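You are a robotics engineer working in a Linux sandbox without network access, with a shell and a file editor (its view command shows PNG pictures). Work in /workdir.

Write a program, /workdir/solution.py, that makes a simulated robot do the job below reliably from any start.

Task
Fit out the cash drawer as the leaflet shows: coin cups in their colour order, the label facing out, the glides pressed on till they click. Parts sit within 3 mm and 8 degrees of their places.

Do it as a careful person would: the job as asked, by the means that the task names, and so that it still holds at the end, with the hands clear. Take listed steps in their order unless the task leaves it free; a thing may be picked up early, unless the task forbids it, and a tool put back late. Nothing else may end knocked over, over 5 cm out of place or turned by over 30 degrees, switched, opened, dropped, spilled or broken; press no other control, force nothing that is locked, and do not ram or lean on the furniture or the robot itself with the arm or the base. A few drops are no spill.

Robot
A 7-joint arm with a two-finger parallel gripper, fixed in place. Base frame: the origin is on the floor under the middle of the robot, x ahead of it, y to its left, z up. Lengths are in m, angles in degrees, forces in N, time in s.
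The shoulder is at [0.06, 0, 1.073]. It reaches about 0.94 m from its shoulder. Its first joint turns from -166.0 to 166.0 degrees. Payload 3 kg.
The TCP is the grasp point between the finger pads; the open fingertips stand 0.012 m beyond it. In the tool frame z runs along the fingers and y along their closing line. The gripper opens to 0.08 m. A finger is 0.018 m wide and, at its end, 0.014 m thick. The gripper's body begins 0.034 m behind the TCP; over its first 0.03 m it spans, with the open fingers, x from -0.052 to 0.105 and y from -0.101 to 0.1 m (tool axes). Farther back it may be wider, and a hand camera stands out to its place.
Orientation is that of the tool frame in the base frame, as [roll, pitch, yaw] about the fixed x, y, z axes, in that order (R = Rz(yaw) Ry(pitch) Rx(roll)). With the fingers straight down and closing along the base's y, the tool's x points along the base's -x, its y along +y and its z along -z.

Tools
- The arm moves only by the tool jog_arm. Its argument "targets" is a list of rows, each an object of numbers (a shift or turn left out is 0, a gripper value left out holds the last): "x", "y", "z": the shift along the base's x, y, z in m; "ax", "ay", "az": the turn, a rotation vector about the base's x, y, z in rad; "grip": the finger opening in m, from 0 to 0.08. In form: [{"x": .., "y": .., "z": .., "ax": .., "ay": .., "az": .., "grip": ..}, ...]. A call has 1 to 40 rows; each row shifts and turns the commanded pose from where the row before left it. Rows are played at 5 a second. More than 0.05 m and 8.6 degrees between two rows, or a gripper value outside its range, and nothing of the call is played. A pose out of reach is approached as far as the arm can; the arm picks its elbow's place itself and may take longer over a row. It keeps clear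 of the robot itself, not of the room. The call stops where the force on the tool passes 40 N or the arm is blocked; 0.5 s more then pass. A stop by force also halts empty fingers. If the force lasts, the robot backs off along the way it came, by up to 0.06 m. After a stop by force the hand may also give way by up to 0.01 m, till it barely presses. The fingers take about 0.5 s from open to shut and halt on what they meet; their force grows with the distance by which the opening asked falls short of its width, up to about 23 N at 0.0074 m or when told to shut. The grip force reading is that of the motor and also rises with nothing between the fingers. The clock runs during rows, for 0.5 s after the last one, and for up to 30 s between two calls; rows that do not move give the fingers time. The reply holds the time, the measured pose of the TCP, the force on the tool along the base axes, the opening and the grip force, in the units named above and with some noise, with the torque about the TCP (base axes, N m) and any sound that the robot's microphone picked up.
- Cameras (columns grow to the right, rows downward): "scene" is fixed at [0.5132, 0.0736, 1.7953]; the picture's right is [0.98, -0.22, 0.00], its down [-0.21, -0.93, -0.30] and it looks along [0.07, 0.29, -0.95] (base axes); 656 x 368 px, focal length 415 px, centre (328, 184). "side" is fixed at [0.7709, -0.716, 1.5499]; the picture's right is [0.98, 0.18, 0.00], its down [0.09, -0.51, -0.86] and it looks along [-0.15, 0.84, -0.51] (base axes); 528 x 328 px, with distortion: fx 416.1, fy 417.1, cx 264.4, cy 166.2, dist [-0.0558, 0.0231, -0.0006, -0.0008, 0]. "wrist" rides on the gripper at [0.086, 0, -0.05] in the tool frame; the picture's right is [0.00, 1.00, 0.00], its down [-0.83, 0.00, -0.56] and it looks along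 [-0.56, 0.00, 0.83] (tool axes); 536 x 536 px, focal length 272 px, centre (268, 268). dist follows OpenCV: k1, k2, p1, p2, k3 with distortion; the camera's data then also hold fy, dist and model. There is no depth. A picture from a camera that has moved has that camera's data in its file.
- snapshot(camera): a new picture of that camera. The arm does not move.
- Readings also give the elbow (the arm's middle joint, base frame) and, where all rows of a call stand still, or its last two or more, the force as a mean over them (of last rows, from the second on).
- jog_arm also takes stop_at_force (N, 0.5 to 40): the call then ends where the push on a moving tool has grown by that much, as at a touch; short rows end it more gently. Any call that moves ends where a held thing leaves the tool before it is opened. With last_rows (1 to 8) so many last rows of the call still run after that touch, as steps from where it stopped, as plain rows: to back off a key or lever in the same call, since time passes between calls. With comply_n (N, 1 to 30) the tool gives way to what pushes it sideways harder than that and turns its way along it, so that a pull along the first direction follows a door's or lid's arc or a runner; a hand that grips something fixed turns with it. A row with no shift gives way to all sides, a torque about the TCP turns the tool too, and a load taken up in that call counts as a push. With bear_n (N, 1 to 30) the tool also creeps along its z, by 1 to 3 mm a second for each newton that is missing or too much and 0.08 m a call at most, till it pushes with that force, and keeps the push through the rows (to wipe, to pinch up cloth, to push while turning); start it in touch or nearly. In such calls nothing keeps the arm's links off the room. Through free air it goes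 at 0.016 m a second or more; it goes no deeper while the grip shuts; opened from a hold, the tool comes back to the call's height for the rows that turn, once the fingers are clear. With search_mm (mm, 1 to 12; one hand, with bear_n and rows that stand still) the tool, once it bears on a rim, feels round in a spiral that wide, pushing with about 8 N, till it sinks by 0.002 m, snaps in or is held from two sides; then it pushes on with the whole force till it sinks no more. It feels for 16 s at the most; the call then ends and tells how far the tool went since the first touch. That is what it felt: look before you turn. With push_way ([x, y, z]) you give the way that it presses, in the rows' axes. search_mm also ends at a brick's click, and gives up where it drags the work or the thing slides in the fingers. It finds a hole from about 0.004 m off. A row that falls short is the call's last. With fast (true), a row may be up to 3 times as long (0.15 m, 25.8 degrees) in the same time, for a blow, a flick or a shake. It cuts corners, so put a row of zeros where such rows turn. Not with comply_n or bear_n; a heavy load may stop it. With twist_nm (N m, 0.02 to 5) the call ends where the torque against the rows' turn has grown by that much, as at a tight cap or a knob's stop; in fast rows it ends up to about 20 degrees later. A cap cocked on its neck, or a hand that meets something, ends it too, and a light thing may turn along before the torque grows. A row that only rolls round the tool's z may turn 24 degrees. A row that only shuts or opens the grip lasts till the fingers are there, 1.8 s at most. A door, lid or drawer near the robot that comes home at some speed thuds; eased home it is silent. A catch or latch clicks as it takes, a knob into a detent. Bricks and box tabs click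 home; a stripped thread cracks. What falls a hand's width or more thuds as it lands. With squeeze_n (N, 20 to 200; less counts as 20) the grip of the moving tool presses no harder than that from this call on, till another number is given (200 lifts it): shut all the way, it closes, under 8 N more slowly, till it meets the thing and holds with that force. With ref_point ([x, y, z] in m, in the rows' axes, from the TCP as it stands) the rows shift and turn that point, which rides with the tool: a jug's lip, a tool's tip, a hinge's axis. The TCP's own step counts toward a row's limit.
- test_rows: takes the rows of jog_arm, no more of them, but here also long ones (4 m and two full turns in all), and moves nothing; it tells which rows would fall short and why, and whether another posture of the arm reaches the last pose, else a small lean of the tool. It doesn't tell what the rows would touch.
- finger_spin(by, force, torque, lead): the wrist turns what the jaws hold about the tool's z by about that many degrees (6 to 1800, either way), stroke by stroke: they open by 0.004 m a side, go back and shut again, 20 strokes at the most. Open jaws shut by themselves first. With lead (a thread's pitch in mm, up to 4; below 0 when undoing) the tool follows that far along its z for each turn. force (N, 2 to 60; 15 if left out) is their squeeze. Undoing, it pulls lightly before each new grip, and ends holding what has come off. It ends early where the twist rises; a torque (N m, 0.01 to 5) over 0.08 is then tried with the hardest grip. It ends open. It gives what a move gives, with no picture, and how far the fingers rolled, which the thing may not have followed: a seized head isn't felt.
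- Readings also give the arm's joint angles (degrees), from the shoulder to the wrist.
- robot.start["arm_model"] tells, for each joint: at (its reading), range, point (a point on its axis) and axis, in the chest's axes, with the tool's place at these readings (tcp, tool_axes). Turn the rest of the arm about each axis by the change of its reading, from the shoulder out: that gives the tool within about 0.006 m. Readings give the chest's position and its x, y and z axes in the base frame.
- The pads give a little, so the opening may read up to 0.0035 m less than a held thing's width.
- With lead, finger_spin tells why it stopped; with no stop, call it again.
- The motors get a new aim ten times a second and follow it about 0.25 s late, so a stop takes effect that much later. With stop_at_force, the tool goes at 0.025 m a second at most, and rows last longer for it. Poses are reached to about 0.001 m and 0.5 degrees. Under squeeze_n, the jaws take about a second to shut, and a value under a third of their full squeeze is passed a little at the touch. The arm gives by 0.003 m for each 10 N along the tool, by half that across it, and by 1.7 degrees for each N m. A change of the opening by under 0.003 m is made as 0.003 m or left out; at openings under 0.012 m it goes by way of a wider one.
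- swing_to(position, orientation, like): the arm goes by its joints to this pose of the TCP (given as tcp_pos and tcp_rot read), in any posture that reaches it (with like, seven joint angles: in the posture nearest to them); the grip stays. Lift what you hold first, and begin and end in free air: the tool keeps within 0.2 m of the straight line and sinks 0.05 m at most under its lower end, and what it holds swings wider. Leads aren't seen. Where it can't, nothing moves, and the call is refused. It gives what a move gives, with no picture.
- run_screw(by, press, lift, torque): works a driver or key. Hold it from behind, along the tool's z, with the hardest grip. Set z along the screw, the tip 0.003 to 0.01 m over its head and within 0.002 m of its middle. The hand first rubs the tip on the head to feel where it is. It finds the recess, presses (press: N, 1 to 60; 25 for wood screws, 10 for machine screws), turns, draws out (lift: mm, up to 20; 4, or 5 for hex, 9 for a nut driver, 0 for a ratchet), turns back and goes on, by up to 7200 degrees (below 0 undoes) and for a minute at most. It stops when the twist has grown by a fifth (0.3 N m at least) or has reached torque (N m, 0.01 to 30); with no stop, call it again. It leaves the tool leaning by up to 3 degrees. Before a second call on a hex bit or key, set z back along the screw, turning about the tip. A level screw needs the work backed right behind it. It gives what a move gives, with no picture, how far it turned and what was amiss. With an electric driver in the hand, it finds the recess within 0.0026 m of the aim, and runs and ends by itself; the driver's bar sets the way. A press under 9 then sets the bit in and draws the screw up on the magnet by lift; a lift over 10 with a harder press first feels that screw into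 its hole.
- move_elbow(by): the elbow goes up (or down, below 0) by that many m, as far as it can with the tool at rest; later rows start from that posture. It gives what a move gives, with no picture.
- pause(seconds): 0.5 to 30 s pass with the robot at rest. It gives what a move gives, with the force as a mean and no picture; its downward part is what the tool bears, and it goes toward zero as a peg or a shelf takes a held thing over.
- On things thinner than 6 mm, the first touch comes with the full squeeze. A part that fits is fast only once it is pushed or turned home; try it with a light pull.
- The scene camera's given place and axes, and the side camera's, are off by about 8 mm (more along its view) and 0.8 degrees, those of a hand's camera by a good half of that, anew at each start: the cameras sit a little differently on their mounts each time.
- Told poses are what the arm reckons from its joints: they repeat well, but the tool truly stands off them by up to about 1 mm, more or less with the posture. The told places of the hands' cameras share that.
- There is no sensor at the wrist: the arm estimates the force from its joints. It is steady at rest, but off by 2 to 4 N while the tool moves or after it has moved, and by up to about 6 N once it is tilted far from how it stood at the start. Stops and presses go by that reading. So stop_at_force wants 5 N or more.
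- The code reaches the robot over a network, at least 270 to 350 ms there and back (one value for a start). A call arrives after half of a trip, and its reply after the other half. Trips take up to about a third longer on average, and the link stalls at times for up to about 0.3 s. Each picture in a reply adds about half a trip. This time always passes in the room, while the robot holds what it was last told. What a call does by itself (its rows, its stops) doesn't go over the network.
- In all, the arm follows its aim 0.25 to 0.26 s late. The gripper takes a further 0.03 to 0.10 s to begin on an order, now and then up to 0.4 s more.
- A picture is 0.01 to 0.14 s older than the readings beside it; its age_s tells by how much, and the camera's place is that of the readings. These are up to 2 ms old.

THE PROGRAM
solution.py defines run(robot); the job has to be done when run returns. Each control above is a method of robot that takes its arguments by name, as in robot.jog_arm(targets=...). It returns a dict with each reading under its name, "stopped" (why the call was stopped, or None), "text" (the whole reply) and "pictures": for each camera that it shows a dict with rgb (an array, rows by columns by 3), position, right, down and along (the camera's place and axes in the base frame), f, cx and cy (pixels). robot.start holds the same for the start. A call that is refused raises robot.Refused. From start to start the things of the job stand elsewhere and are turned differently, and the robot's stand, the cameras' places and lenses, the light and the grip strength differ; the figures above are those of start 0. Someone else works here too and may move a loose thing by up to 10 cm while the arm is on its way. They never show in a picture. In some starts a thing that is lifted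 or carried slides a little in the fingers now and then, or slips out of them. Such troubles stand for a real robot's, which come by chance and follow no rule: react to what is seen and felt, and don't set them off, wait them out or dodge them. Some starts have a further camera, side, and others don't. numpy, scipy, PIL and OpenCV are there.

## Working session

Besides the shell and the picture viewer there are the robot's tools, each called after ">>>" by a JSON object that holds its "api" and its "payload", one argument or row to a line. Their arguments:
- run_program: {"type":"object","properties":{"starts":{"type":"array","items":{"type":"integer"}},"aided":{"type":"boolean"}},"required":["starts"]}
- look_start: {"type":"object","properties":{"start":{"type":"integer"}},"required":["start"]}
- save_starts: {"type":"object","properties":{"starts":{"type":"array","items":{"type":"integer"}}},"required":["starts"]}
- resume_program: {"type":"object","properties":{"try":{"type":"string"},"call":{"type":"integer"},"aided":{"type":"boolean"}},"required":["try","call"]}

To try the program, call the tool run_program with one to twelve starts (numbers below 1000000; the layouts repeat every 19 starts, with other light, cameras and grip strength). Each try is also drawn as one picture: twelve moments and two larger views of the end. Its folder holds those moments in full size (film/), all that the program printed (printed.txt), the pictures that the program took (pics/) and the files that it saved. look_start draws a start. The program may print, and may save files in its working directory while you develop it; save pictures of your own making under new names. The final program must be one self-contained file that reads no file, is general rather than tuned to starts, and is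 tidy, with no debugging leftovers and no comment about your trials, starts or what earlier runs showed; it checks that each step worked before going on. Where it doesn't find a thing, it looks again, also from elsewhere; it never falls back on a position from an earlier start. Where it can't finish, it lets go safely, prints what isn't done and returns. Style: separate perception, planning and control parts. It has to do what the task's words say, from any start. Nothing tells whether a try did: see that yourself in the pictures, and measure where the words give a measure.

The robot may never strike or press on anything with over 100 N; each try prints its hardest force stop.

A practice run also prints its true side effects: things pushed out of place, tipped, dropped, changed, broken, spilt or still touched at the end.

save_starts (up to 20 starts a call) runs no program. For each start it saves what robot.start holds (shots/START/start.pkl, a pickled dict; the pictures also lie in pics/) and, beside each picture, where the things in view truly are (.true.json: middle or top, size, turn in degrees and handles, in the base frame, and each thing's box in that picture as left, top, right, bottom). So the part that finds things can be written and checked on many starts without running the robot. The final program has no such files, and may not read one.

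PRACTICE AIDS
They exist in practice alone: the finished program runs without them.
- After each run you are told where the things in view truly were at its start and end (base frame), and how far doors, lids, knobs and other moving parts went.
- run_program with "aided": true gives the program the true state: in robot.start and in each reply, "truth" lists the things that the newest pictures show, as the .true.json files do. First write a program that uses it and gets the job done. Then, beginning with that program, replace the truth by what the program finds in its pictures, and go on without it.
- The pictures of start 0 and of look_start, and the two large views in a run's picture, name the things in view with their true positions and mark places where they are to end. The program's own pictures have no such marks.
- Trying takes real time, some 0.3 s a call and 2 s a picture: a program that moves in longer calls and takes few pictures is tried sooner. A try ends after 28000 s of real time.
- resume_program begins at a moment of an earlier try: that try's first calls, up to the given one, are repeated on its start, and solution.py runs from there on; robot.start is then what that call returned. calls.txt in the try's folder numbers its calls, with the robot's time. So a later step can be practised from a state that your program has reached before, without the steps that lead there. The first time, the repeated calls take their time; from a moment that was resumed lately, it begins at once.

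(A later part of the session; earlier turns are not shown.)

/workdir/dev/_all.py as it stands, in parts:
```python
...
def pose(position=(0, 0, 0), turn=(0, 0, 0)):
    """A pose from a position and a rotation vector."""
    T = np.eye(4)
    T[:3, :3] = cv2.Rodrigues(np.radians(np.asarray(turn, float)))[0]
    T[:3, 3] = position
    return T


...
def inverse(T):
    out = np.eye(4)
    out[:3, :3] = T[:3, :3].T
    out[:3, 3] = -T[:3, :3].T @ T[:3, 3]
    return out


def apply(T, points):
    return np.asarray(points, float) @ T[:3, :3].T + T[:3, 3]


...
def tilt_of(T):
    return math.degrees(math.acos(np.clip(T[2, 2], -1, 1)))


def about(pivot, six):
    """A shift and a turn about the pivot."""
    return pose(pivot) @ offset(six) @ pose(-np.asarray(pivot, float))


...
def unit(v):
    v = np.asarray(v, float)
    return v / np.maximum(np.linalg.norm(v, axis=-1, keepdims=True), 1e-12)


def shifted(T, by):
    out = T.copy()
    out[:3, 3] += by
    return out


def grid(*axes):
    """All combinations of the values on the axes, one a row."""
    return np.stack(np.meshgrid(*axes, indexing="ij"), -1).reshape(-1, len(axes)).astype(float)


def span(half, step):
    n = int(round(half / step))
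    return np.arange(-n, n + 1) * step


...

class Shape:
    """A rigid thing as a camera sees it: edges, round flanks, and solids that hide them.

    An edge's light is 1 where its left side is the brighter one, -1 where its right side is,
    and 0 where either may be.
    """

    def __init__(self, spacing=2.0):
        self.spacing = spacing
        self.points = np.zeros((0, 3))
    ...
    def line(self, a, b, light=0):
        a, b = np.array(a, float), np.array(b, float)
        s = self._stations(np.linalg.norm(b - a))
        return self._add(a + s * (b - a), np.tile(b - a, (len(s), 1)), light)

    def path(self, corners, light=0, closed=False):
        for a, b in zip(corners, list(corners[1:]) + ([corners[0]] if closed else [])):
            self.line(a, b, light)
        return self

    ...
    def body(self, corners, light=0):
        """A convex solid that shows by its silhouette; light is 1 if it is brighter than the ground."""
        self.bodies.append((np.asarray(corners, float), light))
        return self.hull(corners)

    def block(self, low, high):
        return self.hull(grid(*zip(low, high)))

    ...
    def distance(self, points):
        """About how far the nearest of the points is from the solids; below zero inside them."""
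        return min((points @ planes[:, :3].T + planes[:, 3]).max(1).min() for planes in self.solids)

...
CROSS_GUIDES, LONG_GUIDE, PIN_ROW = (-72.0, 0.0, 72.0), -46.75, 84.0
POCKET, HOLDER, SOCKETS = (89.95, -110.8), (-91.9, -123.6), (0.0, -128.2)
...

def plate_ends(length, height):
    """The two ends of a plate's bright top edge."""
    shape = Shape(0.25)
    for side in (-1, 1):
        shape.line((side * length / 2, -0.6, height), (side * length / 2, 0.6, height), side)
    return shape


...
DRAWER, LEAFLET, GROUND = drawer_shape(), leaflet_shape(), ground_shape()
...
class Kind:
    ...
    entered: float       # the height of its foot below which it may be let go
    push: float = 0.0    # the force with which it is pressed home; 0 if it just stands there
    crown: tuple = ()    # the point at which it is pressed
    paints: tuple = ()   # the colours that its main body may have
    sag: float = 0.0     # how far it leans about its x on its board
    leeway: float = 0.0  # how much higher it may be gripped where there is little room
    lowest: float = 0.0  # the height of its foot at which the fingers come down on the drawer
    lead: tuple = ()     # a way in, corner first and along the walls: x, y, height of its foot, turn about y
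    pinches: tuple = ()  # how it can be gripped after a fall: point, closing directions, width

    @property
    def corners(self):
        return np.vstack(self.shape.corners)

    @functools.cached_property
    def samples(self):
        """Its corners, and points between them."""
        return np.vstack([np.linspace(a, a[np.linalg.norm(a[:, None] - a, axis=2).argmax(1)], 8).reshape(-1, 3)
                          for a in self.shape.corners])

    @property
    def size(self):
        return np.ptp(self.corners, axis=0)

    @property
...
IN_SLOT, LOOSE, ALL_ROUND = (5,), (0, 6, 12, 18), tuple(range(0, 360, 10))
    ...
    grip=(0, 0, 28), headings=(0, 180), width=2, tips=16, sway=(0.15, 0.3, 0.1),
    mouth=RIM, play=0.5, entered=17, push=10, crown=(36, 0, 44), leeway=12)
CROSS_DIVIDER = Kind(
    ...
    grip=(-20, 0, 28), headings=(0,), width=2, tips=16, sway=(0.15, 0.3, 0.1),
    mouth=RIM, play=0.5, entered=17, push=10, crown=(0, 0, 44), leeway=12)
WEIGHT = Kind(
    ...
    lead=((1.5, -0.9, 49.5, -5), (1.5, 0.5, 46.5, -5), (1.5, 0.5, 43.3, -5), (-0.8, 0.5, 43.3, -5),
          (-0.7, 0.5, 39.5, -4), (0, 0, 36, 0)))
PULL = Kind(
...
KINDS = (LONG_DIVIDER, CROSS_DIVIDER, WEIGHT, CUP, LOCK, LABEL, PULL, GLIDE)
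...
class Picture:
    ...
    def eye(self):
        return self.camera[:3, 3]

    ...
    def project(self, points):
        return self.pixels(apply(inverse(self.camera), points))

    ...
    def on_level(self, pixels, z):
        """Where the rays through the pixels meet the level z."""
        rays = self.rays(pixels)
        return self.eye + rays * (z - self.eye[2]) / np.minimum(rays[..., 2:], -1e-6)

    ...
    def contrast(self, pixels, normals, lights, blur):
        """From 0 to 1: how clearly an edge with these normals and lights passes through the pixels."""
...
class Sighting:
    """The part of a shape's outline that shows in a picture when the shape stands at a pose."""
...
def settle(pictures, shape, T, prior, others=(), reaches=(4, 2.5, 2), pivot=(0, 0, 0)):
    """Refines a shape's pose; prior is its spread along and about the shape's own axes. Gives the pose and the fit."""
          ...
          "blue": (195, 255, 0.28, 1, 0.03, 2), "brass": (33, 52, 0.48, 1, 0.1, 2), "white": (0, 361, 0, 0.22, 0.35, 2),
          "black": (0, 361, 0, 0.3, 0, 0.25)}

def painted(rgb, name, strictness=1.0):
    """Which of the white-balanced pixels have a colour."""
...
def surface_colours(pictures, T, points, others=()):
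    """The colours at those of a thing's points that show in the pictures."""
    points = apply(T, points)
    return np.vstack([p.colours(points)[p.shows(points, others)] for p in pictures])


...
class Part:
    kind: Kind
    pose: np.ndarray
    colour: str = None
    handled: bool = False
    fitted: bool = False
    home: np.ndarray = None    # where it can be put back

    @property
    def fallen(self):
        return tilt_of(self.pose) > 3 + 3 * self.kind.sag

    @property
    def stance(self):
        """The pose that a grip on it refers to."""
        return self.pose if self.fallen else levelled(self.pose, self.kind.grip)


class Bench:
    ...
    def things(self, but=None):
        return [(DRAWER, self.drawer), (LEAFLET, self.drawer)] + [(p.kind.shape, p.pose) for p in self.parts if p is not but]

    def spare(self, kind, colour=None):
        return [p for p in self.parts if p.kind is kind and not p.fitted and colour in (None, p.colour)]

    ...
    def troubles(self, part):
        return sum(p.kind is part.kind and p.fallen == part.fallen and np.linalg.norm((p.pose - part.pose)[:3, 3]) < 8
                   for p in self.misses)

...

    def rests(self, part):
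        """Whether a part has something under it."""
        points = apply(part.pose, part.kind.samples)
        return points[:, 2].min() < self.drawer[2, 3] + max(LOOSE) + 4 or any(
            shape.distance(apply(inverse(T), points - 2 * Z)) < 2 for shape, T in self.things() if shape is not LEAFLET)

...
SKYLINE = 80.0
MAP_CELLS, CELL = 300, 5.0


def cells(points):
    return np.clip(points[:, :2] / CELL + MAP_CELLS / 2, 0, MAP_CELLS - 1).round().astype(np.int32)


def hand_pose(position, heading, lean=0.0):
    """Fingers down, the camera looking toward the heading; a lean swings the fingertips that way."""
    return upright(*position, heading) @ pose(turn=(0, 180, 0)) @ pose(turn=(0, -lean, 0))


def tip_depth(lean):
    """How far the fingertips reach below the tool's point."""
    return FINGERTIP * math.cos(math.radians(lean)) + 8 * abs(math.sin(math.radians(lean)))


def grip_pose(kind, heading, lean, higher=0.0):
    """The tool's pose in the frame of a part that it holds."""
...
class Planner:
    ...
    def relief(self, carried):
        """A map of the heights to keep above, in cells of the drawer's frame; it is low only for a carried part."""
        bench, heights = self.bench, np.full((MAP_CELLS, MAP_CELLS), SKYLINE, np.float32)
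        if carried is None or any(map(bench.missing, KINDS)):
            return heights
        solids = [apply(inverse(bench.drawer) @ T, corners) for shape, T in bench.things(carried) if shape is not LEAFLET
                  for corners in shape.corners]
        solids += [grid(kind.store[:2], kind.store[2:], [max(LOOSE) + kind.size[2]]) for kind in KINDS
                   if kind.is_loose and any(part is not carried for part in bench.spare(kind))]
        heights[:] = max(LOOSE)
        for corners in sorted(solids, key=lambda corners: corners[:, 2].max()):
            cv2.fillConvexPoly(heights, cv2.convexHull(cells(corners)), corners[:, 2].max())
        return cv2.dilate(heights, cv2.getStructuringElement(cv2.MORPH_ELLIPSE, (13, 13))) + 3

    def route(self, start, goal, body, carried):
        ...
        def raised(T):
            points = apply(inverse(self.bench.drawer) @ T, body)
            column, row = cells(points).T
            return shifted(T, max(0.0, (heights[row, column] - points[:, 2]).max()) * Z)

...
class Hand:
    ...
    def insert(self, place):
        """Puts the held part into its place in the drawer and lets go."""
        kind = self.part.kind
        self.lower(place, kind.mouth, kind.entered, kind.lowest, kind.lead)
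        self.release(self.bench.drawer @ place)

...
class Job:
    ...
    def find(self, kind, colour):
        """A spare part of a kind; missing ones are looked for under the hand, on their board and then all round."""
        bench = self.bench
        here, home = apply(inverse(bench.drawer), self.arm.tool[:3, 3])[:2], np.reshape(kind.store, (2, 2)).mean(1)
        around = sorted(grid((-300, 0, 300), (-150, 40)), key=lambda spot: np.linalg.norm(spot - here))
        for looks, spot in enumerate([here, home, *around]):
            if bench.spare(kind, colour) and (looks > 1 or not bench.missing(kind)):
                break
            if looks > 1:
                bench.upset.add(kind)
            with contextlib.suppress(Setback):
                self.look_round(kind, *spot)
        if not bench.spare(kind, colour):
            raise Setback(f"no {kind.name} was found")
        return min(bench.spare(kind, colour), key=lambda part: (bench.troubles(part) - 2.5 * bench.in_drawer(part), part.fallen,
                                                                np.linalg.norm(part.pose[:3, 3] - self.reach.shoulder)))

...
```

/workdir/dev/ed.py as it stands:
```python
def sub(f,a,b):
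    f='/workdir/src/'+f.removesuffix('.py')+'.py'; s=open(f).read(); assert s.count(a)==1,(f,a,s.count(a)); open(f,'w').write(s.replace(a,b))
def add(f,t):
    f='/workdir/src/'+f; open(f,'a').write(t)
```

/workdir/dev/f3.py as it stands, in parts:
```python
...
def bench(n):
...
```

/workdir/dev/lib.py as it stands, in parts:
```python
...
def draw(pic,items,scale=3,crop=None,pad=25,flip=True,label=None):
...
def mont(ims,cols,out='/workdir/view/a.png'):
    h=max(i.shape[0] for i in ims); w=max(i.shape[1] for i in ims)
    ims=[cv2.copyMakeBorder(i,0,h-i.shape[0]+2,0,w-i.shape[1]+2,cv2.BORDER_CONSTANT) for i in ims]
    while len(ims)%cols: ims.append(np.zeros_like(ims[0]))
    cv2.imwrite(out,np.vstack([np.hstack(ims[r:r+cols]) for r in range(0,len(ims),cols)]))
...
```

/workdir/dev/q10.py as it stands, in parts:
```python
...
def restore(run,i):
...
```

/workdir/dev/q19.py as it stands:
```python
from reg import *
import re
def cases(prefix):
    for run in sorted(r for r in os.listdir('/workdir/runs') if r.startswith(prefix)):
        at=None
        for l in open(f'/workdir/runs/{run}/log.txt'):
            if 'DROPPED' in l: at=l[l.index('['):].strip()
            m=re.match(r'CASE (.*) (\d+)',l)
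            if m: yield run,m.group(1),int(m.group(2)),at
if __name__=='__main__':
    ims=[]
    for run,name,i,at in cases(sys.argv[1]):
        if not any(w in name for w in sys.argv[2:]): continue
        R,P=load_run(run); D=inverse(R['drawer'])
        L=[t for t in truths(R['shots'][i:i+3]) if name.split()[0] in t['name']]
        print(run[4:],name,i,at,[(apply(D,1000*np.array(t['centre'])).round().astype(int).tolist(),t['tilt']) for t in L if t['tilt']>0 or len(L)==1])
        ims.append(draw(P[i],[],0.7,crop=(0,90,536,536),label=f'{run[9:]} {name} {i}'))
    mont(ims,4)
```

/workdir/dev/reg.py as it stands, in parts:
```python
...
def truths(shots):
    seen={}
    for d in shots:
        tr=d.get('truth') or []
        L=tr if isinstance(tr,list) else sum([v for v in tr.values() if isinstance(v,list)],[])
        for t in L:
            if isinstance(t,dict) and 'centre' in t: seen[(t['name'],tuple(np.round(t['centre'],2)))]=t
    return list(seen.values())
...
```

```bash
cd /workdir; cp -r src dev/src_031; cat > src/48_plates.py <<'P'
# ----------------------------------------------------------------------------
# Perception: plates that have fallen, by their straight edges
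# ----------------------------------------------------------------------------

def contrast_along(pictures, points, runs):
    """How clearly the pictures, on average, show edges that pass through points in these directions."""
    total = 0.0
    for picture in pictures:
        pixels = picture.project(points)
        normals = unit((picture.project(points + 0.1 * runs) - pixels)[..., ::-1] * (1, -1))
        total = total + picture.contrast(pixels, normals, 0, 1.3)
    return total / len(pictures)


def straight_edges(pictures, table, shortest, longest):
    """The ends of the straight edges over the table, none too steep, on which the pictures agree."""
    heights, edges = table + grid(*[np.arange(0, 100, 2)] * 2)[..., None], []
    for picture in pictures:
        for segment in cv2.createLineSegmentDetector().detect(picture.rgb[..., 0].copy())[0].reshape(-1, 2, 2):
            ends = picture.on_level(segment, heights)
            lengths, runs = np.linalg.norm(ends[:, 1] - ends[:, 0], axis=1), unit(ends[:, 1] - ends[:, 0])
            keep = (lengths > shortest) & (lengths < longest) & (abs(runs[:, 2]) < 0.5)
            if keep.any() and np.linalg.norm(segment[1] - segment[0]) > 0.7 * shortest:
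                points = np.linspace(ends[keep, 0], ends[keep, 1], 12, axis=1)
                scores = contrast_along([p for p in pictures if p is not picture], points, runs[keep, None]).mean(1)
                if scores.max() > 0.3:
                    edges.append(ends[keep][scores.argmax()])
    return edges


def lay_on_edge(pictures, kind, a, b, in_the_open):
    """How well a plate shows that has the edge from a to b in one of its long sides, and its likeliest pose."""
    length, _, height = kind.size
    along, slides = unit(b - a), span((length - np.linalg.norm(b - a)) / 2 + 4, 2)
    frame, aside = pose((a + b) / 2), unit(np.cross(Z, along))
    frame[:3, :3] = np.c_[along, aside, np.cross(along, aside)]
    poses = np.array([[frame @ pose(turn=(roll, 0, 0))] * len(slides) for roll in range(0, 360, 4)])
    poses[..., :3, 3] += slides[:, None] * along
    turns, poses = np.swapaxes(poses[..., :3, :3], -1, -2).reshape(-1, 3, 3), poses.reshape(-1, 4, 4)
    sides = grid(span(0.44, 0.11) * length, [0], (0, height)), grid((-length / 2, length / 2), [0], np.linspace(6, height - 6, 5))
    points, runs = np.vstack(sides) @ turns + poses[:, None, :3, 3], np.repeat([X, Z], list(map(len, sides)), 0) @ turns
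    keep = in_the_open(points).all(1)
    scores = np.full(len(poses), 0.0)
    if keep.any():
        scores[keep] = contrast_along(pictures, points[keep], runs[keep]).mean(1)
    return scores.max(), poses[scores.argmax()]


def right_way_round(pictures, kind, T, ahead, others):
    """Of the four poses with this outline the one that the plate's marks suit; else with its x ahead and its top up."""
    def merit(U):
        seen = [Sighting(picture, kind.marks, U, others) for picture in pictures]
        marked = sum((view.scores(U[None], 0.7)[0] - 0.15) * len(view.points) / len(kind.marks.points) for view in seen)
        return marked + 0.04 * U[:3, 0] @ ahead + 0.04 * U[2, 2]

    return max((T @ about(kind.middle, (0, 0, 0, *turn)) for turn in (0 * X, *180 * np.eye(3))), key=merit)
P
python - <<'P'
import sys; sys.path.insert(0,'dev')
from ed import sub
sub('10_geometry','''class Shape:
''','''MAP_CELLS, CELL = 300, 5.0


def cells(points):
    """The rows and columns in a height map at which points lie."""
    return tuple(np.clip(points[..., axis] / CELL + MAP_CELLS / 2, 0, MAP_CELLS - 1).round().astype(np.int32) for axis in (1, 0))


def height_map(solids, level):
    """A map of the tops of solids, given by their corners, that stand on a level."""
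    heights = np.full((MAP_CELLS, MAP_CELLS), level, np.float32)
    for corners in sorted(solids, key=lambda corners: corners[:, 2].max()):
        cv2.fillConvexPoly(heights, cv2.convexHull(np.stack(cells(corners)[::-1], 1)), max(level, corners[:, 2].max()))
    return heights


class Shape:
''')
sub('60_planning','''MAP_CELLS, CELL = 300, 5.0


def cells(points):
    return np.clip(points[:, :2] / CELL + MAP_CELLS / 2, 0, MAP_CELLS - 1).round().astype(np.int32)
''','')
sub('60_planning','''        bench, heights = self.bench, np.full((MAP_CELLS, MAP_CELLS), SKYLINE, np.float32)
        if carried is None or any(map(bench.missing, KINDS)):
            return heights
        solids = [apply(inverse(bench.drawer) @ T, corners) for shape, T in bench.things(carried) if shape is not LEAFLET
                  for corners in shape.corners]
        solids += [grid(kind.store[:2], kind.store[2:], [max(LOOSE) + kind.size[2]]) for kind in KINDS
                   if kind.is_loose and any(part is not carried for part in bench.spare(kind))]
        heights[:] = max(LOOSE)
        for corners in sorted(solids, key=lambda corners: corners[:, 2].max()):
            cv2.fillConvexPoly(heights, cv2.convexHull(cells(corners)), corners[:, 2].max())
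        return cv2.dilate(heights, cv2.getStructuringElement(cv2.MORPH_ELLIPSE, (13, 13))) + 3
''','''        bench = self.bench
        if carried is None or any(map(bench.missing, KINDS)):
            return height_map(bench.solids(carried), SKYLINE)
        stores = [grid(kind.store[:2], kind.store[2:], [max(LOOSE) + kind.size[2]]) for kind in KINDS
                  if kind.is_loose and any(part is not carried for part in bench.spare(kind))]
        heights = height_map(bench.solids(carried) + stores, max(LOOSE))
        return cv2.dilate(heights, cv2.getStructuringElement(cv2.MORPH_ELLIPSE, (13, 13))) + 3
''')
sub('60_planning','''            column, row = cells(points).T
            return shifted(T, max(0.0, (heights[row, column] - points[:, 2]).max()) * Z)''','''            return shifted(T, max(0.0, (heights[cells(points)] - points[:, 2]).max()) * Z)''')
sub('50_bench','''    def spare(self''','''    def solids(self, but=None):
        """The corners, in the drawer's frame, of the solids of the drawer and the parts."""
        return [apply(inverse(self.drawer) @ T, corners) for shape, T in self.things(but) if shape is not LEAFLET
                for corners in shape.corners]

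    def spare(self''')
sub('50_bench','''    home: np.ndarray = None    # where it can be put back

    @property
    def fallen(self):
        return tilt_of''','''    astray: bool = False       # a plate that was found out of its slot
    home: np.ndarray = None    # where it can be put back

    @property
    def fallen(self):
        return self.astray or tilt_of''')
sub('50_bench','''    def rests(self, part):''','''    def search_plates(self, kind, pictures):
        """Adds a plate of a kind that lies anyhow in the pictures; tells whether there is one."""
        ground = cv2.erode(height_map([*self.solids(), *GROUND.corners], 0), np.ones((3, 3)))

        def in_the_open(points):
            local = apply(inverse(self.drawer), points)
            return (local[..., 2] > ground[cells(local)] - 4) & (local[..., 1] < 135 + 200 * (abs(local[..., 0]) > 220))

        edges = straight_edges(pictures, self.drawer[2, 3], 12 + 0.15 * kind.size[0], kind.size[0] + 6)
        tried, found = [], []
        for score, T in sorted((lay_on_edge(pictures, kind, *edge, in_the_open) for edge in edges), key=lambda guess: -guess[0]):
            middle = apply(T, kind.middle)
            if len(tried) < 25 and score > 0.3 and all(np.linalg.norm(middle - other) > 3 for other in tried):
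                tried.append(middle)
                T, fit = settle(pictures, kind.sheet, T, (3, 3, 3, 5, 2, 2), self.things(), (6, 4, 2.5, 2), kind.middle)
                if fit.support > 0.7 and fit.count > kind.size[0] + 40 and self.is_plate(Part(kind, T), pictures):
                    found.append((fit.support - 0.05 * self.troubles(Part(kind, T, astray=True)), T))
        for _, T in sorted(found, key=lambda candidate: -candidate[0])[:1]:
            T = right_way_round(pictures, kind, T, (self.drawer @ kind.places[0])[:3, 0], self.things())
            self.parts.append(Part(kind, T, astray=True))
        return bool(found)

    def is_plate(self, part, pictures):
        """Whether an outline has a pale face within it that is neither part of something else nor cuts through it."""
        face = apply(part.pose, part.kind.middle + grid(span(0.4, 0.05), [0], span(0.3, 0.3)) * part.kind.size)
        room = np.array([min(shape.distance(apply(inverse(T), [point])) for shape, T in self.things()) for point in face])
        colours = surface_colours(pictures, np.eye(4), face, self.things()) / self.white
        return (np.median(room) > 2.5 and min(room.min(), GROUND.distance(apply(inverse(self.drawer), face))) > -1.5
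                and len(colours) > 30 and painted(colours, "pale").mean() > 0.6 and self.rests(part))

    def rests(self, part):''')
sub('45_colours','''"black": (0, 361, 0, 0.3, 0, 0.25)}''','''"black": (0, 361, 0, 0.3, 0, 0.25), "pale": (0, 361, 0, 0.4, 0.1, 2)}''')
sub('20_shapes','''def plate_ends(''','''def sheet_shape(length, height):
    """A plate as it shows from any side."""
    return Shape(2.5).body(grid((-length / 2, length / 2), (-1, 1), (0, height)))


def plate_marks(length, height, xs, faces, low, high):
    """Upright lines on a plate's faces: the sides of its notches, or the strokes of its print."""
    shape = Shape(1.0)
    for x, y in grid(xs, faces):
        shape.line((x, y, low), (x, y, high))
    return shape.block((-length / 2, -1, 0), (length / 2, 1, height))


def plate_ends(''')
sub('25_kinds','''closing directions, width

''','''closing directions, width
    marks: Shape = None  # what tells which way round a plate lies
    anvil: tuple = ()    # where a plate can be stood on the drawer's rim: x, y, yaw

    @functools.cached_property
    def sheet(self):
        return sheet_shape(*self.size[::2])

''')
sub('25_kinds','''crown=(36, 0, 44), leeway=12)''','''crown=(36, 0, 44), leeway=12, anvil=(0, -111, 0),
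    marks=plate_marks(284, 44, grid(CROSS_GUIDES, (-1.4, 1.4)).sum(1), (-1, 1), 24, 40))''')
sub('25_kinds','''crown=(0, 0, 44), leeway=12)''','''crown=(0, 0, 44), leeway=12, anvil=(-148, 0, 90),
    marks=plate_marks(198, 44, (LONG_GUIDE - 1.4, LONG_GUIDE + 1.4), (-1, 1), 4, 20))''')
sub('25_kinds','''(-0.7, 0.5, 39.5, -4), (0, 0, 36, 0)))''','''(-0.7, 0.5, 39.5, -4), (0, 0, 36, 0)),
    anvil=(HOLDER[0], -111, 0), marks=plate_marks(50, 38, span(16, 1), [-1], 16, 23))''')
P
cat > dev/q31.py <<'P'
from q10 import *
from q19 import cases
ims=[]
for run,name,i,at in cases(sys.argv[1]):
    if not any(w in name for w in sys.argv[2:]): continue
    R,P,b,pl=restore(run,i); k=KIND[name]; pics=P[i:i+3]; t0=time.time(); D=inverse(b.drawer)
    ok=b.search_plates(k,pics)
    L=[t for t in truths(R['shots'][i:i+3]) if name.split()[0] in t['name']]
    s=f'{run} {name} {i} {time.time()-t0:.0f}s '+str([(apply(D,1000*np.array(t['centre'])).round().astype(int).tolist(),t['tilt']) for t in L if t['tilt']>0 or len(L)==1])
    if ok:
        T=b.parts[-1].pose; s+=f' -> {apply(D@T,k.middle).round()} {tilt_of(T):.0f} x {(D@T)[:3,0].round(1)} z {(D@T)[:3,2].round(1)}'
        ims.append(draw(pics[0],[(k.sheet,T),(k.marks,T)],scale=320,label=f'{run[9:]} {i}'))
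    print(s,flush=True)
mont(ims,4)
P
python dev/q31.py 029 div label
```

```text
029_start50 label 15 5s [([-20, -156, 1], 90)] -> [ -20. -156.    2.] 91 x [1. 0. 0.] z [-0.  1. -0.]
029_start50 long divider 23 9s [([2, -47, 59], 4)] -> [  3. -46.  58.] 5 x [ 1.  -0.   0.1] z [-0.1 -0.1  1. ]
029_start51 label 15 5s [([-111, -237, 1], 90)] -> [-111. -237.    2.] 91 x [ 1. -0.  0.] z [-0. -1. -0.]
029_start51 cross divider 25 8s []
029_start51 cross divider 29 10s [([2, -6, 38], 94)] -> [ 2. -5. 38.] 95 x [-0.2  0.9 -0.3] z [ 1.   0.2 -0.1]
029_start52 label 15 5s [([-89, -154, 1], 90)] -> [ -89. -154.    2.] 89 x [ 1.  -0.1  0. ] z [-0.1 -1.   0. ]
029_start52 long divider 23 9s [([-34, -61, 36], 89)] -> [-33. -61.  37.] 87 x [ 1.   0.2 -0.2] z [ 0.2 -1.   0.1]
029_start53 label 15 5s [([-81, -156, 0], 90)] -> [ -82. -155.    2.] 89 x [ 1. -0. -0.] z [-0. -1.  0.]
029_start53 long divider 23 10s [([-180, -67, 52], 88)] -> [-181.  -68.   54.] 88 x [0.7 0.7 0. ] z [ 0.7 -0.7  0. ]
029_start54 label 15 5s [([-96, -140, 19], 0)] -> [ -94. -127.   24.] 0 x [ 1. -0. -0.] z [0. 0. 1.]
029_start54 cross divider 25 8s [([-118, 0, 52], 47)] -> [-118.    0.   52.] 45 x [-0.1  0.9 -0.3] z [0.6 0.3 0.7]
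029_start54 cross divider 29 11s [([-85, 2, 45], 51), ([30, 1, 36], 96)] -> [-86.   1.  45.] 49 x [-0.5  0.8 -0.3] z [0.5 0.5 0.7]
029_start55 label 15 6s [([-109, -150, 1], 90)] -> [-110. -150.    3.] 92 x [ 1.  -0.2 -0. ] z [ 0.2  1.  -0. ]
029_start55 long divider 23 12s [([-302, -52, 40], 4)] -> [-302.  -52.   40.] 4 x [ 0.1  1.  -0. ] z [0.1 0.  1. ]
```

View /workdir/view/a.png

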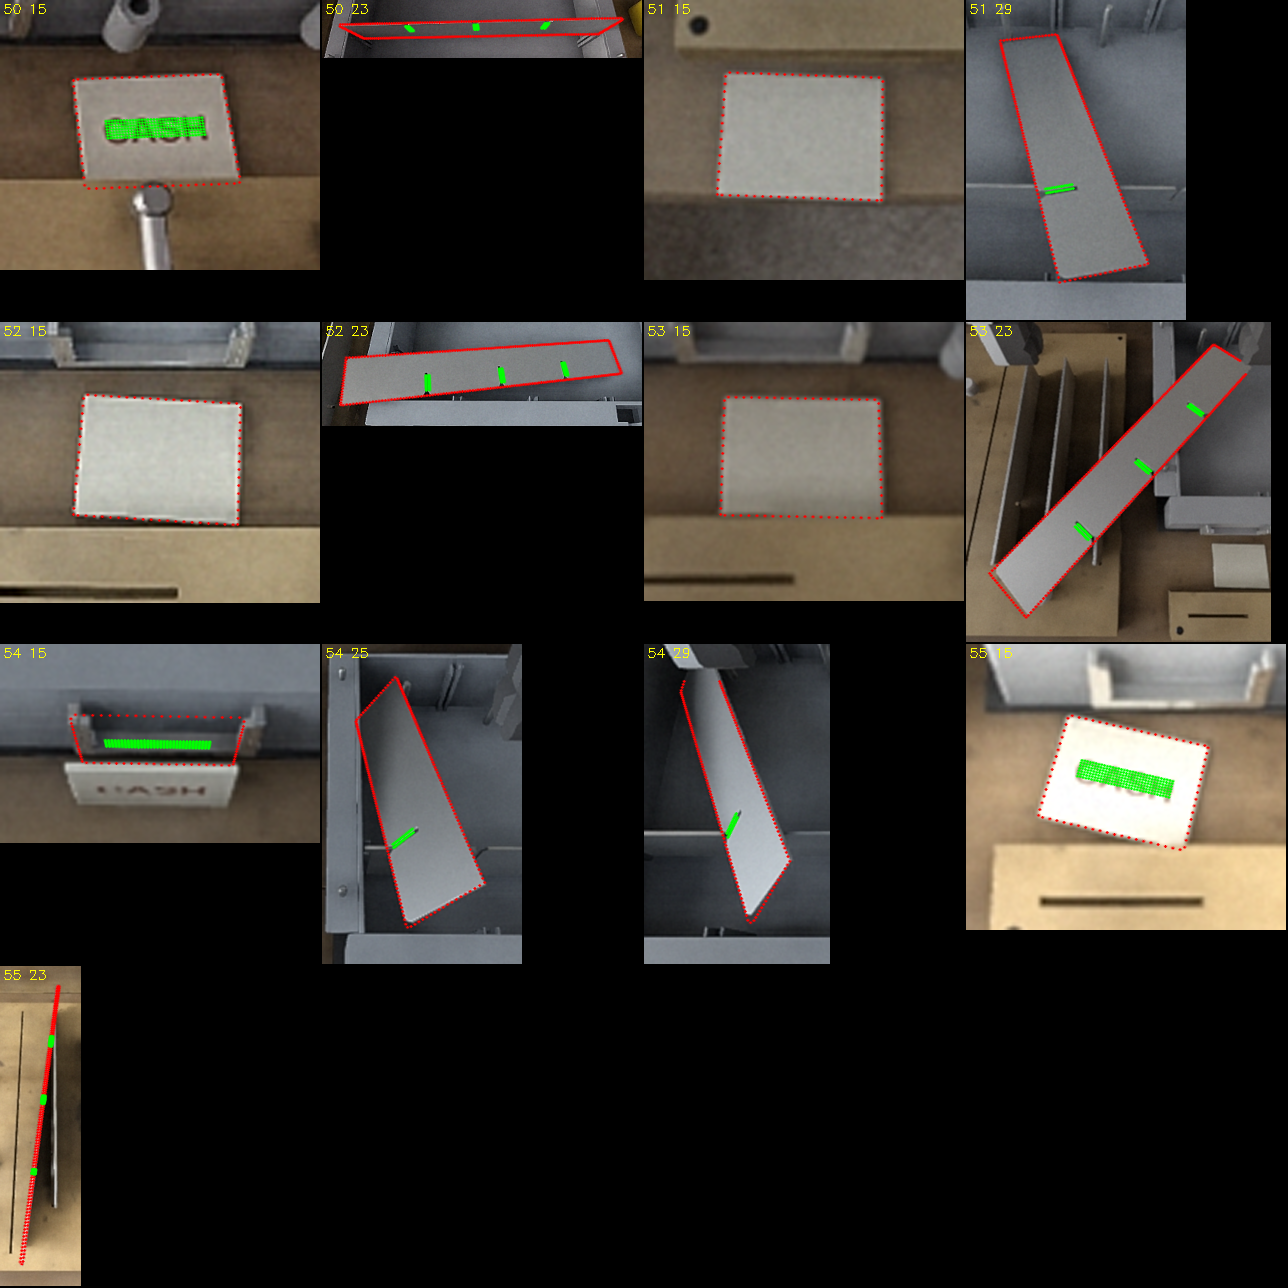

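```bash
cd /workdir; wc -l src/*.py; cat src/60_planning.py
```

```text
    28 src/00_head.py
   249 src/10_geometry.py
   182 src/20_shapes.py
   119 src/25_kinds.py
   186 src/30_pictures.py
    59 src/35_search.py
    53 src/40_drawer.py
    95 src/45_colours.py
    92 src/47_fallen.py
    56 src/48_plates.py
   268 src/50_bench.py
   229 src/60_planning.py
    69 src/70_arm.py
   225 src/75_hand.py
   191 src/80_job.py
  2101 total
# ----------------------------------------------------------------------------
# Planning: poses that the arm reaches and that touch nothing
# ----------------------------------------------------------------------------

TWIST_RANGE = (-188.0, 98.0)
SKYLINE = 80.0


def hand_pose(position, heading, lean=0.0):
    """Fingers down, the camera looking toward the heading; a lean swings the fingertips that way."""
    return upright(*position, heading) @ pose(turn=(0, 180, 0)) @ pose(turn=(0, -lean, 0))


def tip_depth(lean):
    """How far the fingertips reach below the tool's point."""
    return FINGERTIP * math.cos(math.radians(lean)) + 8 * abs(math.sin(math.radians(lean)))


def grip_pose(kind, heading, lean, higher=0.0):
    """The tool's pose in the frame of a part that it holds."""
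    x, y, z = kind.grip
    return hand_pose((x, y, max(z, kind.tips + tip_depth(lean)) + higher), heading, lean)


class Reach:
    """What the arm can reach, from the lengths in its model."""

    def __init__(self, start):
        model = start["arm_model"]
        axes, origin = np.array(start["chest axes"]), 1000 * np.array(start["chest position"])
        self.shoulder, elbow, wrist, tcp = 1000 * np.array([*(model["point"][i] for i in (1, 3, 4)), model["tcp"]]) @ axes + origin
        self.length = np.linalg.norm(elbow - self.shoulder) + np.linalg.norm(wrist - elbow)
        fingers = np.array(model["tool_axes"][2]) @ axes
        self.back, self.aside = (tcp - wrist) @ fingers, np.linalg.norm(np.cross(tcp - wrist, fingers))

    def slack(self, T):
        """How much farther the arm could stretch."""
        x, y, z = apply(inverse(T), self.shoulder)
        return self.length - math.hypot(math.hypot(x, y) - self.aside, z + self.back)

    def bearing(self, position):
        return math.degrees(math.atan2(*(position - self.shoulder)[1::-1]))

    def posture(self, T):
        """Position, tilt of the fingers as a rotation vector, and twist of the last joint."""
        axis = np.cross(-Z, T[:3, 2])
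        tilt = unit(axis) * math.degrees(math.atan2(np.linalg.norm(axis), -T[2, 2]))
        heading = yaw_of(pose(turn=-tilt) @ T) + 180
        middle = np.mean(TWIST_RANGE)
        return np.r_[T[:3, 3], tilt, middle + wrap(self.bearing(T[:3, 3]) - heading - middle)]

    def tool(self, posture):
        return moved(hand_pose(posture[:3], self.bearing(posture[:3]) - posture[6]), np.r_[0, 0, 0, posture[3:6]])

    def allows(self, T, slack=3.0):
        return self.slack(T) >= slack and TWIST_RANGE[0] <= self.posture(T)[6] <= TWIST_RANGE[1]


class Planner:
    """Chooses viewpoints, grips and routes among the things on the bench."""

    def __init__(self, reach, bench):
        self.reach, self.bench = reach, bench

    def clearance(self, points, but=None):
        """The distance from points to the nearest thing."""
        least = np.inf
        for shape, T in self.bench.things(but):
            local, corners = apply(inverse(T), points), np.vstack(shape.corners)
            near = ((local > corners.min(0) - 25) & (local < corners.max(0) + 25)).all(1)
            if near.any():
                least = min(least, shape.distance(local[near]))
        return least

    def viewpoint(self, target, heading, distance, lean=0.0):
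        """A pose from which the camera looks at a point of the drawer's frame, about as asked."""
        hand = hand_points(80)
        choices = grid(span(90, 10), np.arange(0, 45, 5), (0, 30, 60))
        for turn, more, back in choices[np.argsort(abs(choices) @ (1, 1.5, 1))]:
            T = self.bench.drawer @ hand_pose(target, heading + turn, lean + more)
            T = T @ pose(-apply(self.bench.lens, (distance + back) * Z))
            points = apply(T, hand)
            if (self.reach.allows(T, 15) and points[:, 2].min() > self.bench.drawer[2, 3] + SKYLINE
                    and self.clearance(points) > 20):
                return T
        raise Setback("no viewpoint is within reach")

    def rating(self, T, part, opening, least):
        """The cost of a tool pose at a part; infinite if the arm can't take it or the hand has not the least room."""
        hand = hand_points(opening)
        over_boards = apply(T, hand[hand[:, 2] < -30])[:, 2].min() - self.bench.drawer[2, 3] - max(LOOSE)
        if over_boards < least or not self.reach.allows(T):
            return np.inf
        room = min(self.clearance(apply(T, hand), part), over_boards)
        cost = 0.5 * max(0, 25 - self.reach.slack(T)) + 2 * max(0, 5 - room) + 0.02 * abs(self.reach.posture(T)[6])
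        cost += 50 * sum(np.linalg.norm(T[:3, 3] - B[:3, 3]) < 12 and abs(T[:3, 1] @ B[:3, 1]) > 0.87 for B in self.bench.blocked)
        return cost if room > least else np.inf

    def hold(self, part, start, goal):
        """The best hold for carrying a part from a pose to a goal pose, which may be None.

        Gives the tool's pose in the part's frame and the goal turned as suits the arm, or None.
        """
        kind, best, least = part.kind, None, np.inf
        turns = np.arange(0, 360, kind.period or 10)

        @functools.cache
        def cost(at_goal, *grip):
            T = (goal if at_goal else levelled(start, kind.grip)) @ grip_pose(kind, *grip)
            if at_goal and kind is LABEL:
                T = shifted(T, max(0.0, self.bench.drawer[2, 3] + RIM + 18 - T[2, 3]) * Z)
            return self.rating(T, part, opening_for(kind.width), 0.5 if at_goal or goal is None else 2.0)

        for price, *way in sorted((0.4 * abs(lean) + higher, lean, higher) for lean in span(48, 4) for higher in {0, kind.leeway}):
            for heading in kind.headings if price < least else ():
                first = price + cost(False, heading, *way)
                for turn in turns if first < least else ():
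                    total = first + (0 if goal is None else cost(True, (heading + turn) % 360, *way))
                    if total < least:
                        best, least = (grip_pose(kind, heading, *way), goal if goal is None else goal @ upright(0, 0, 0, turn)), total
        return best

    def free_spots(self, part):
        """Spots well within the boards' edges with nothing else near, the nearest to a part first."""
        spots = [grid(np.linspace(low[0] + 55, high[0] - 55, 3), np.linspace(low[1] + 55, high[1] - 55, 6), high[2:])
                 for low, high in BOARDS]
        spots = [spot for spot in apply(self.bench.drawer, np.vstack(spots)) if self.clearance(spot[None] + Z, part) > 24]
        return sorted(spots, key=lambda spot: np.linalg.norm(spot - part.pose[:3, 3]))

    def stopover(self, part, goal):
        """A hold and a free spot for setting a part down where it can be gripped anew for its goal."""
        kind, first = part.kind, self.hold(part, part.pose, None)
        for spot in self.free_spots(part)[:12] if first and kind.is_loose else ():
            for turn in sorted(span(180, 30), key=abs):
                T = upright(*spot, yaw_of(part.pose) + turn)
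                if (self.rating(T @ first[0], part, opening_for(kind.width), 0.5) < 8
                        and self.clearance(apply(T, kind.samples), part) > 6 and self.hold(part, T, goal)):
                    return first[0], T
        raise NoRoom(f"the {kind.name} can't be gripped where it is")

    def off_ground(self, points):
        return GROUND.distance(apply(inverse(self.bench.drawer), points))

    def pinches(self, part):
        """(cost, tool pose in the part's frame, width) for the ways in which a fallen part can be gripped from above."""
        kind, back = part.kind, inverse(part.pose)
        ground = apply(part.pose, kind.corners)[:, 2].min()
        for point, axes, width in kind.pinches:
            point, hand = apply(part.pose, point), hand_points(opening_for(width))
            slopes = {round(math.degrees(math.atan2(-x, y)) / 3) * 3: abs(z)
                      for x, y, z in sorted(np.array(axes) @ back[:3, :3], key=lambda axis: -abs(axis[2])) if abs(z) < 0.3}
            for (heading, slope), turn, lean in itertools.product(slopes.items(), (0, 180), span(48, 8)):
                least = max(0.0, ground + 1.5 + tip_depth(lean) - point[2])
                for higher, aside in itertools.product({max(least, up) for up in (0, 5, 9) if least < 10}, (0, -4, 4)):
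                    T = hand_pose(point + higher * Z, heading + turn, lean) @ pose(aside * X)
                    if self.off_ground(apply(T, hand)) > 1 and kind.shape.distance(apply(back @ T, hand)) > 0.3:
                        cost = self.rating(T, part, opening_for(width), 0.5)
                        yield cost + 30 * slope + 1.5 * (higher + abs(aside)), back @ T, width

    def righting(self, part):
        """A grip on a fallen part, its width, and a tool pose in which the part stands on a free spot as upright as can be."""
        ways = [(cost + tilt_of(hand_pose((0, 0, 0), 0, lean) @ inverse(grip)), grip, width, lean)
                for cost, grip, width in self.pinches(part) if cost < np.inf for lean in np.arange(-48, 33, 4)]
        spots = self.free_spots(part)
        for _, grip, width, lean in sorted(ways, key=lambda way: way[0]):
            body, hand = apply(inverse(grip), part.kind.samples), hand_points(opening_for(width))
            for spot, heading in itertools.product(spots, range(0, 360, 30)):
                T = hand_pose(spot, heading, lean)
                T = shifted(T, (spot - apply(T @ inverse(grip), part.kind.middle)) * (1, 1, 0))
                T = shifted(T, (spot[2] - apply(T, np.vstack([body, hand[hand[:, 2] > -30]]))[:, 2].min()) * Z)
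                if self.rating(T, part, opening_for(width), 4.0) < 8 and self.clearance(apply(T, body), part) > 12:
                    return grip, width, T
        raise NoRoom(f"the fallen {part.kind.name} can't be gripped where it lies")

    def tug(self, part):
        """A pose of the shut fingers on top of a hemmed-in part, and the shift that draws it most into the open."""
        body = apply(part.pose, part.kind.shape.corners[0])
        middle, top = body.mean(0), body[:, 2].max()

        def room(point):
            return min(self.clearance(point[None], part), self.off_ground(point + circle(0.1, 0, 1)) + 8, 35)

        ways = [way for way in np.vstack([circle(length, 0, 16) for length in (10, 20, 35)]) @ self.bench.drawer[:3, :3].T
                if all(room(middle + share * way) > room(middle) - 1 for share in (0.25, 0.5, 0.75))]
        for way in sorted(ways, key=lambda way: 0.05 * np.linalg.norm(way) - room(middle + way)):
            for ahead, heading in itertools.product((0, 5), range(0, 360, 15)):
                T = hand_pose((*middle[:2], top + FINGERTIP) + ahead * unit(way), heading)
                if all(self.rating(shifted(T, share * way), part, 0, 0.5) < np.inf for share in (0, 0.5, 1)):
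                    return T, way
        raise Setback(f"the {part.kind.name} is hemmed in")

    def press_pose(self, part, tool):
        """The tool, turned as it is, with its fingertips on a part's crown; a thin edge gets one fingertip."""
        low = np.clip(-40 * tool[2, 0], -7, 7)
        aside = 6 if part.kind.width < 5 else 0
        return shifted(tool, apply(part.pose, part.kind.crown) - apply(tool, (low, aside, 12)))

    def relief(self, carried):
        """A map of the heights to keep above, in cells of the drawer's frame; it is low only for a carried part."""
        bench = self.bench
        if carried is None or any(map(bench.missing, KINDS)):
            return height_map(bench.solids(carried), SKYLINE)
        stores = [grid(kind.store[:2], kind.store[2:], [max(LOOSE) + kind.size[2]]) for kind in KINDS
                  if kind.is_loose and any(part is not carried for part in bench.spare(kind))]
        heights = height_map(bench.solids(carried) + stores, max(LOOSE))
        return cv2.dilate(heights, cv2.getStructuringElement(cv2.MORPH_ELLIPSE, (13, 13))) + 3

    def route(self, start, goal, body, carried):
        """Poses that lead up, across and down to the goal, with the body's points clear of everything."""
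        heights, length = self.relief(carried), 20 if carried else 40

        def raised(T):
            points = apply(inverse(self.bench.drawer) @ T, body)
            return shifted(T, max(0.0, (heights[cells(points)] - points[:, 2]).max()) * Z)

        first, last = self.reach.posture(raised(start)), self.reach.posture(raised(goal))
        porch = np.r_[apply(self.bench.drawer, (0, -110, 0))[:2], max(first[2], last[2]), 0, 0, 0]
        for corners in ([first, last], [first, np.r_[porch, first[6]], np.r_[porch, last[6]], last]):
            across = [raised(start)] + [raised(T) for a, b in zip(corners, corners[1:]) for T in self.sweep(a, b, length)]
            if all(self.reach.slack(T) > 0 and LEAFLET.distance(apply(inverse(self.bench.drawer) @ T, body)) > 4 for T in across):
                break
        poses = [start] + across + [goal]
        return [T for a, b in zip(poses, poses[1:]) if np.abs(change(a, b)).max() > 0.3 for T in steps(a, b, length + 2, 8)]

    def sweep(self, a, b, length):
        way = b - a
        turn = abs(way[6] - wrap(self.reach.bearing(b[:3]) - self.reach.bearing(a[:3])))
        count = max(1, math.ceil(max(np.linalg.norm(way[:3]) / length, math.hypot(turn, *way[3:6]) / 7)))
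        return [self.reach.tool(a + way * (i + 1) / count) for i in range(count)]
```

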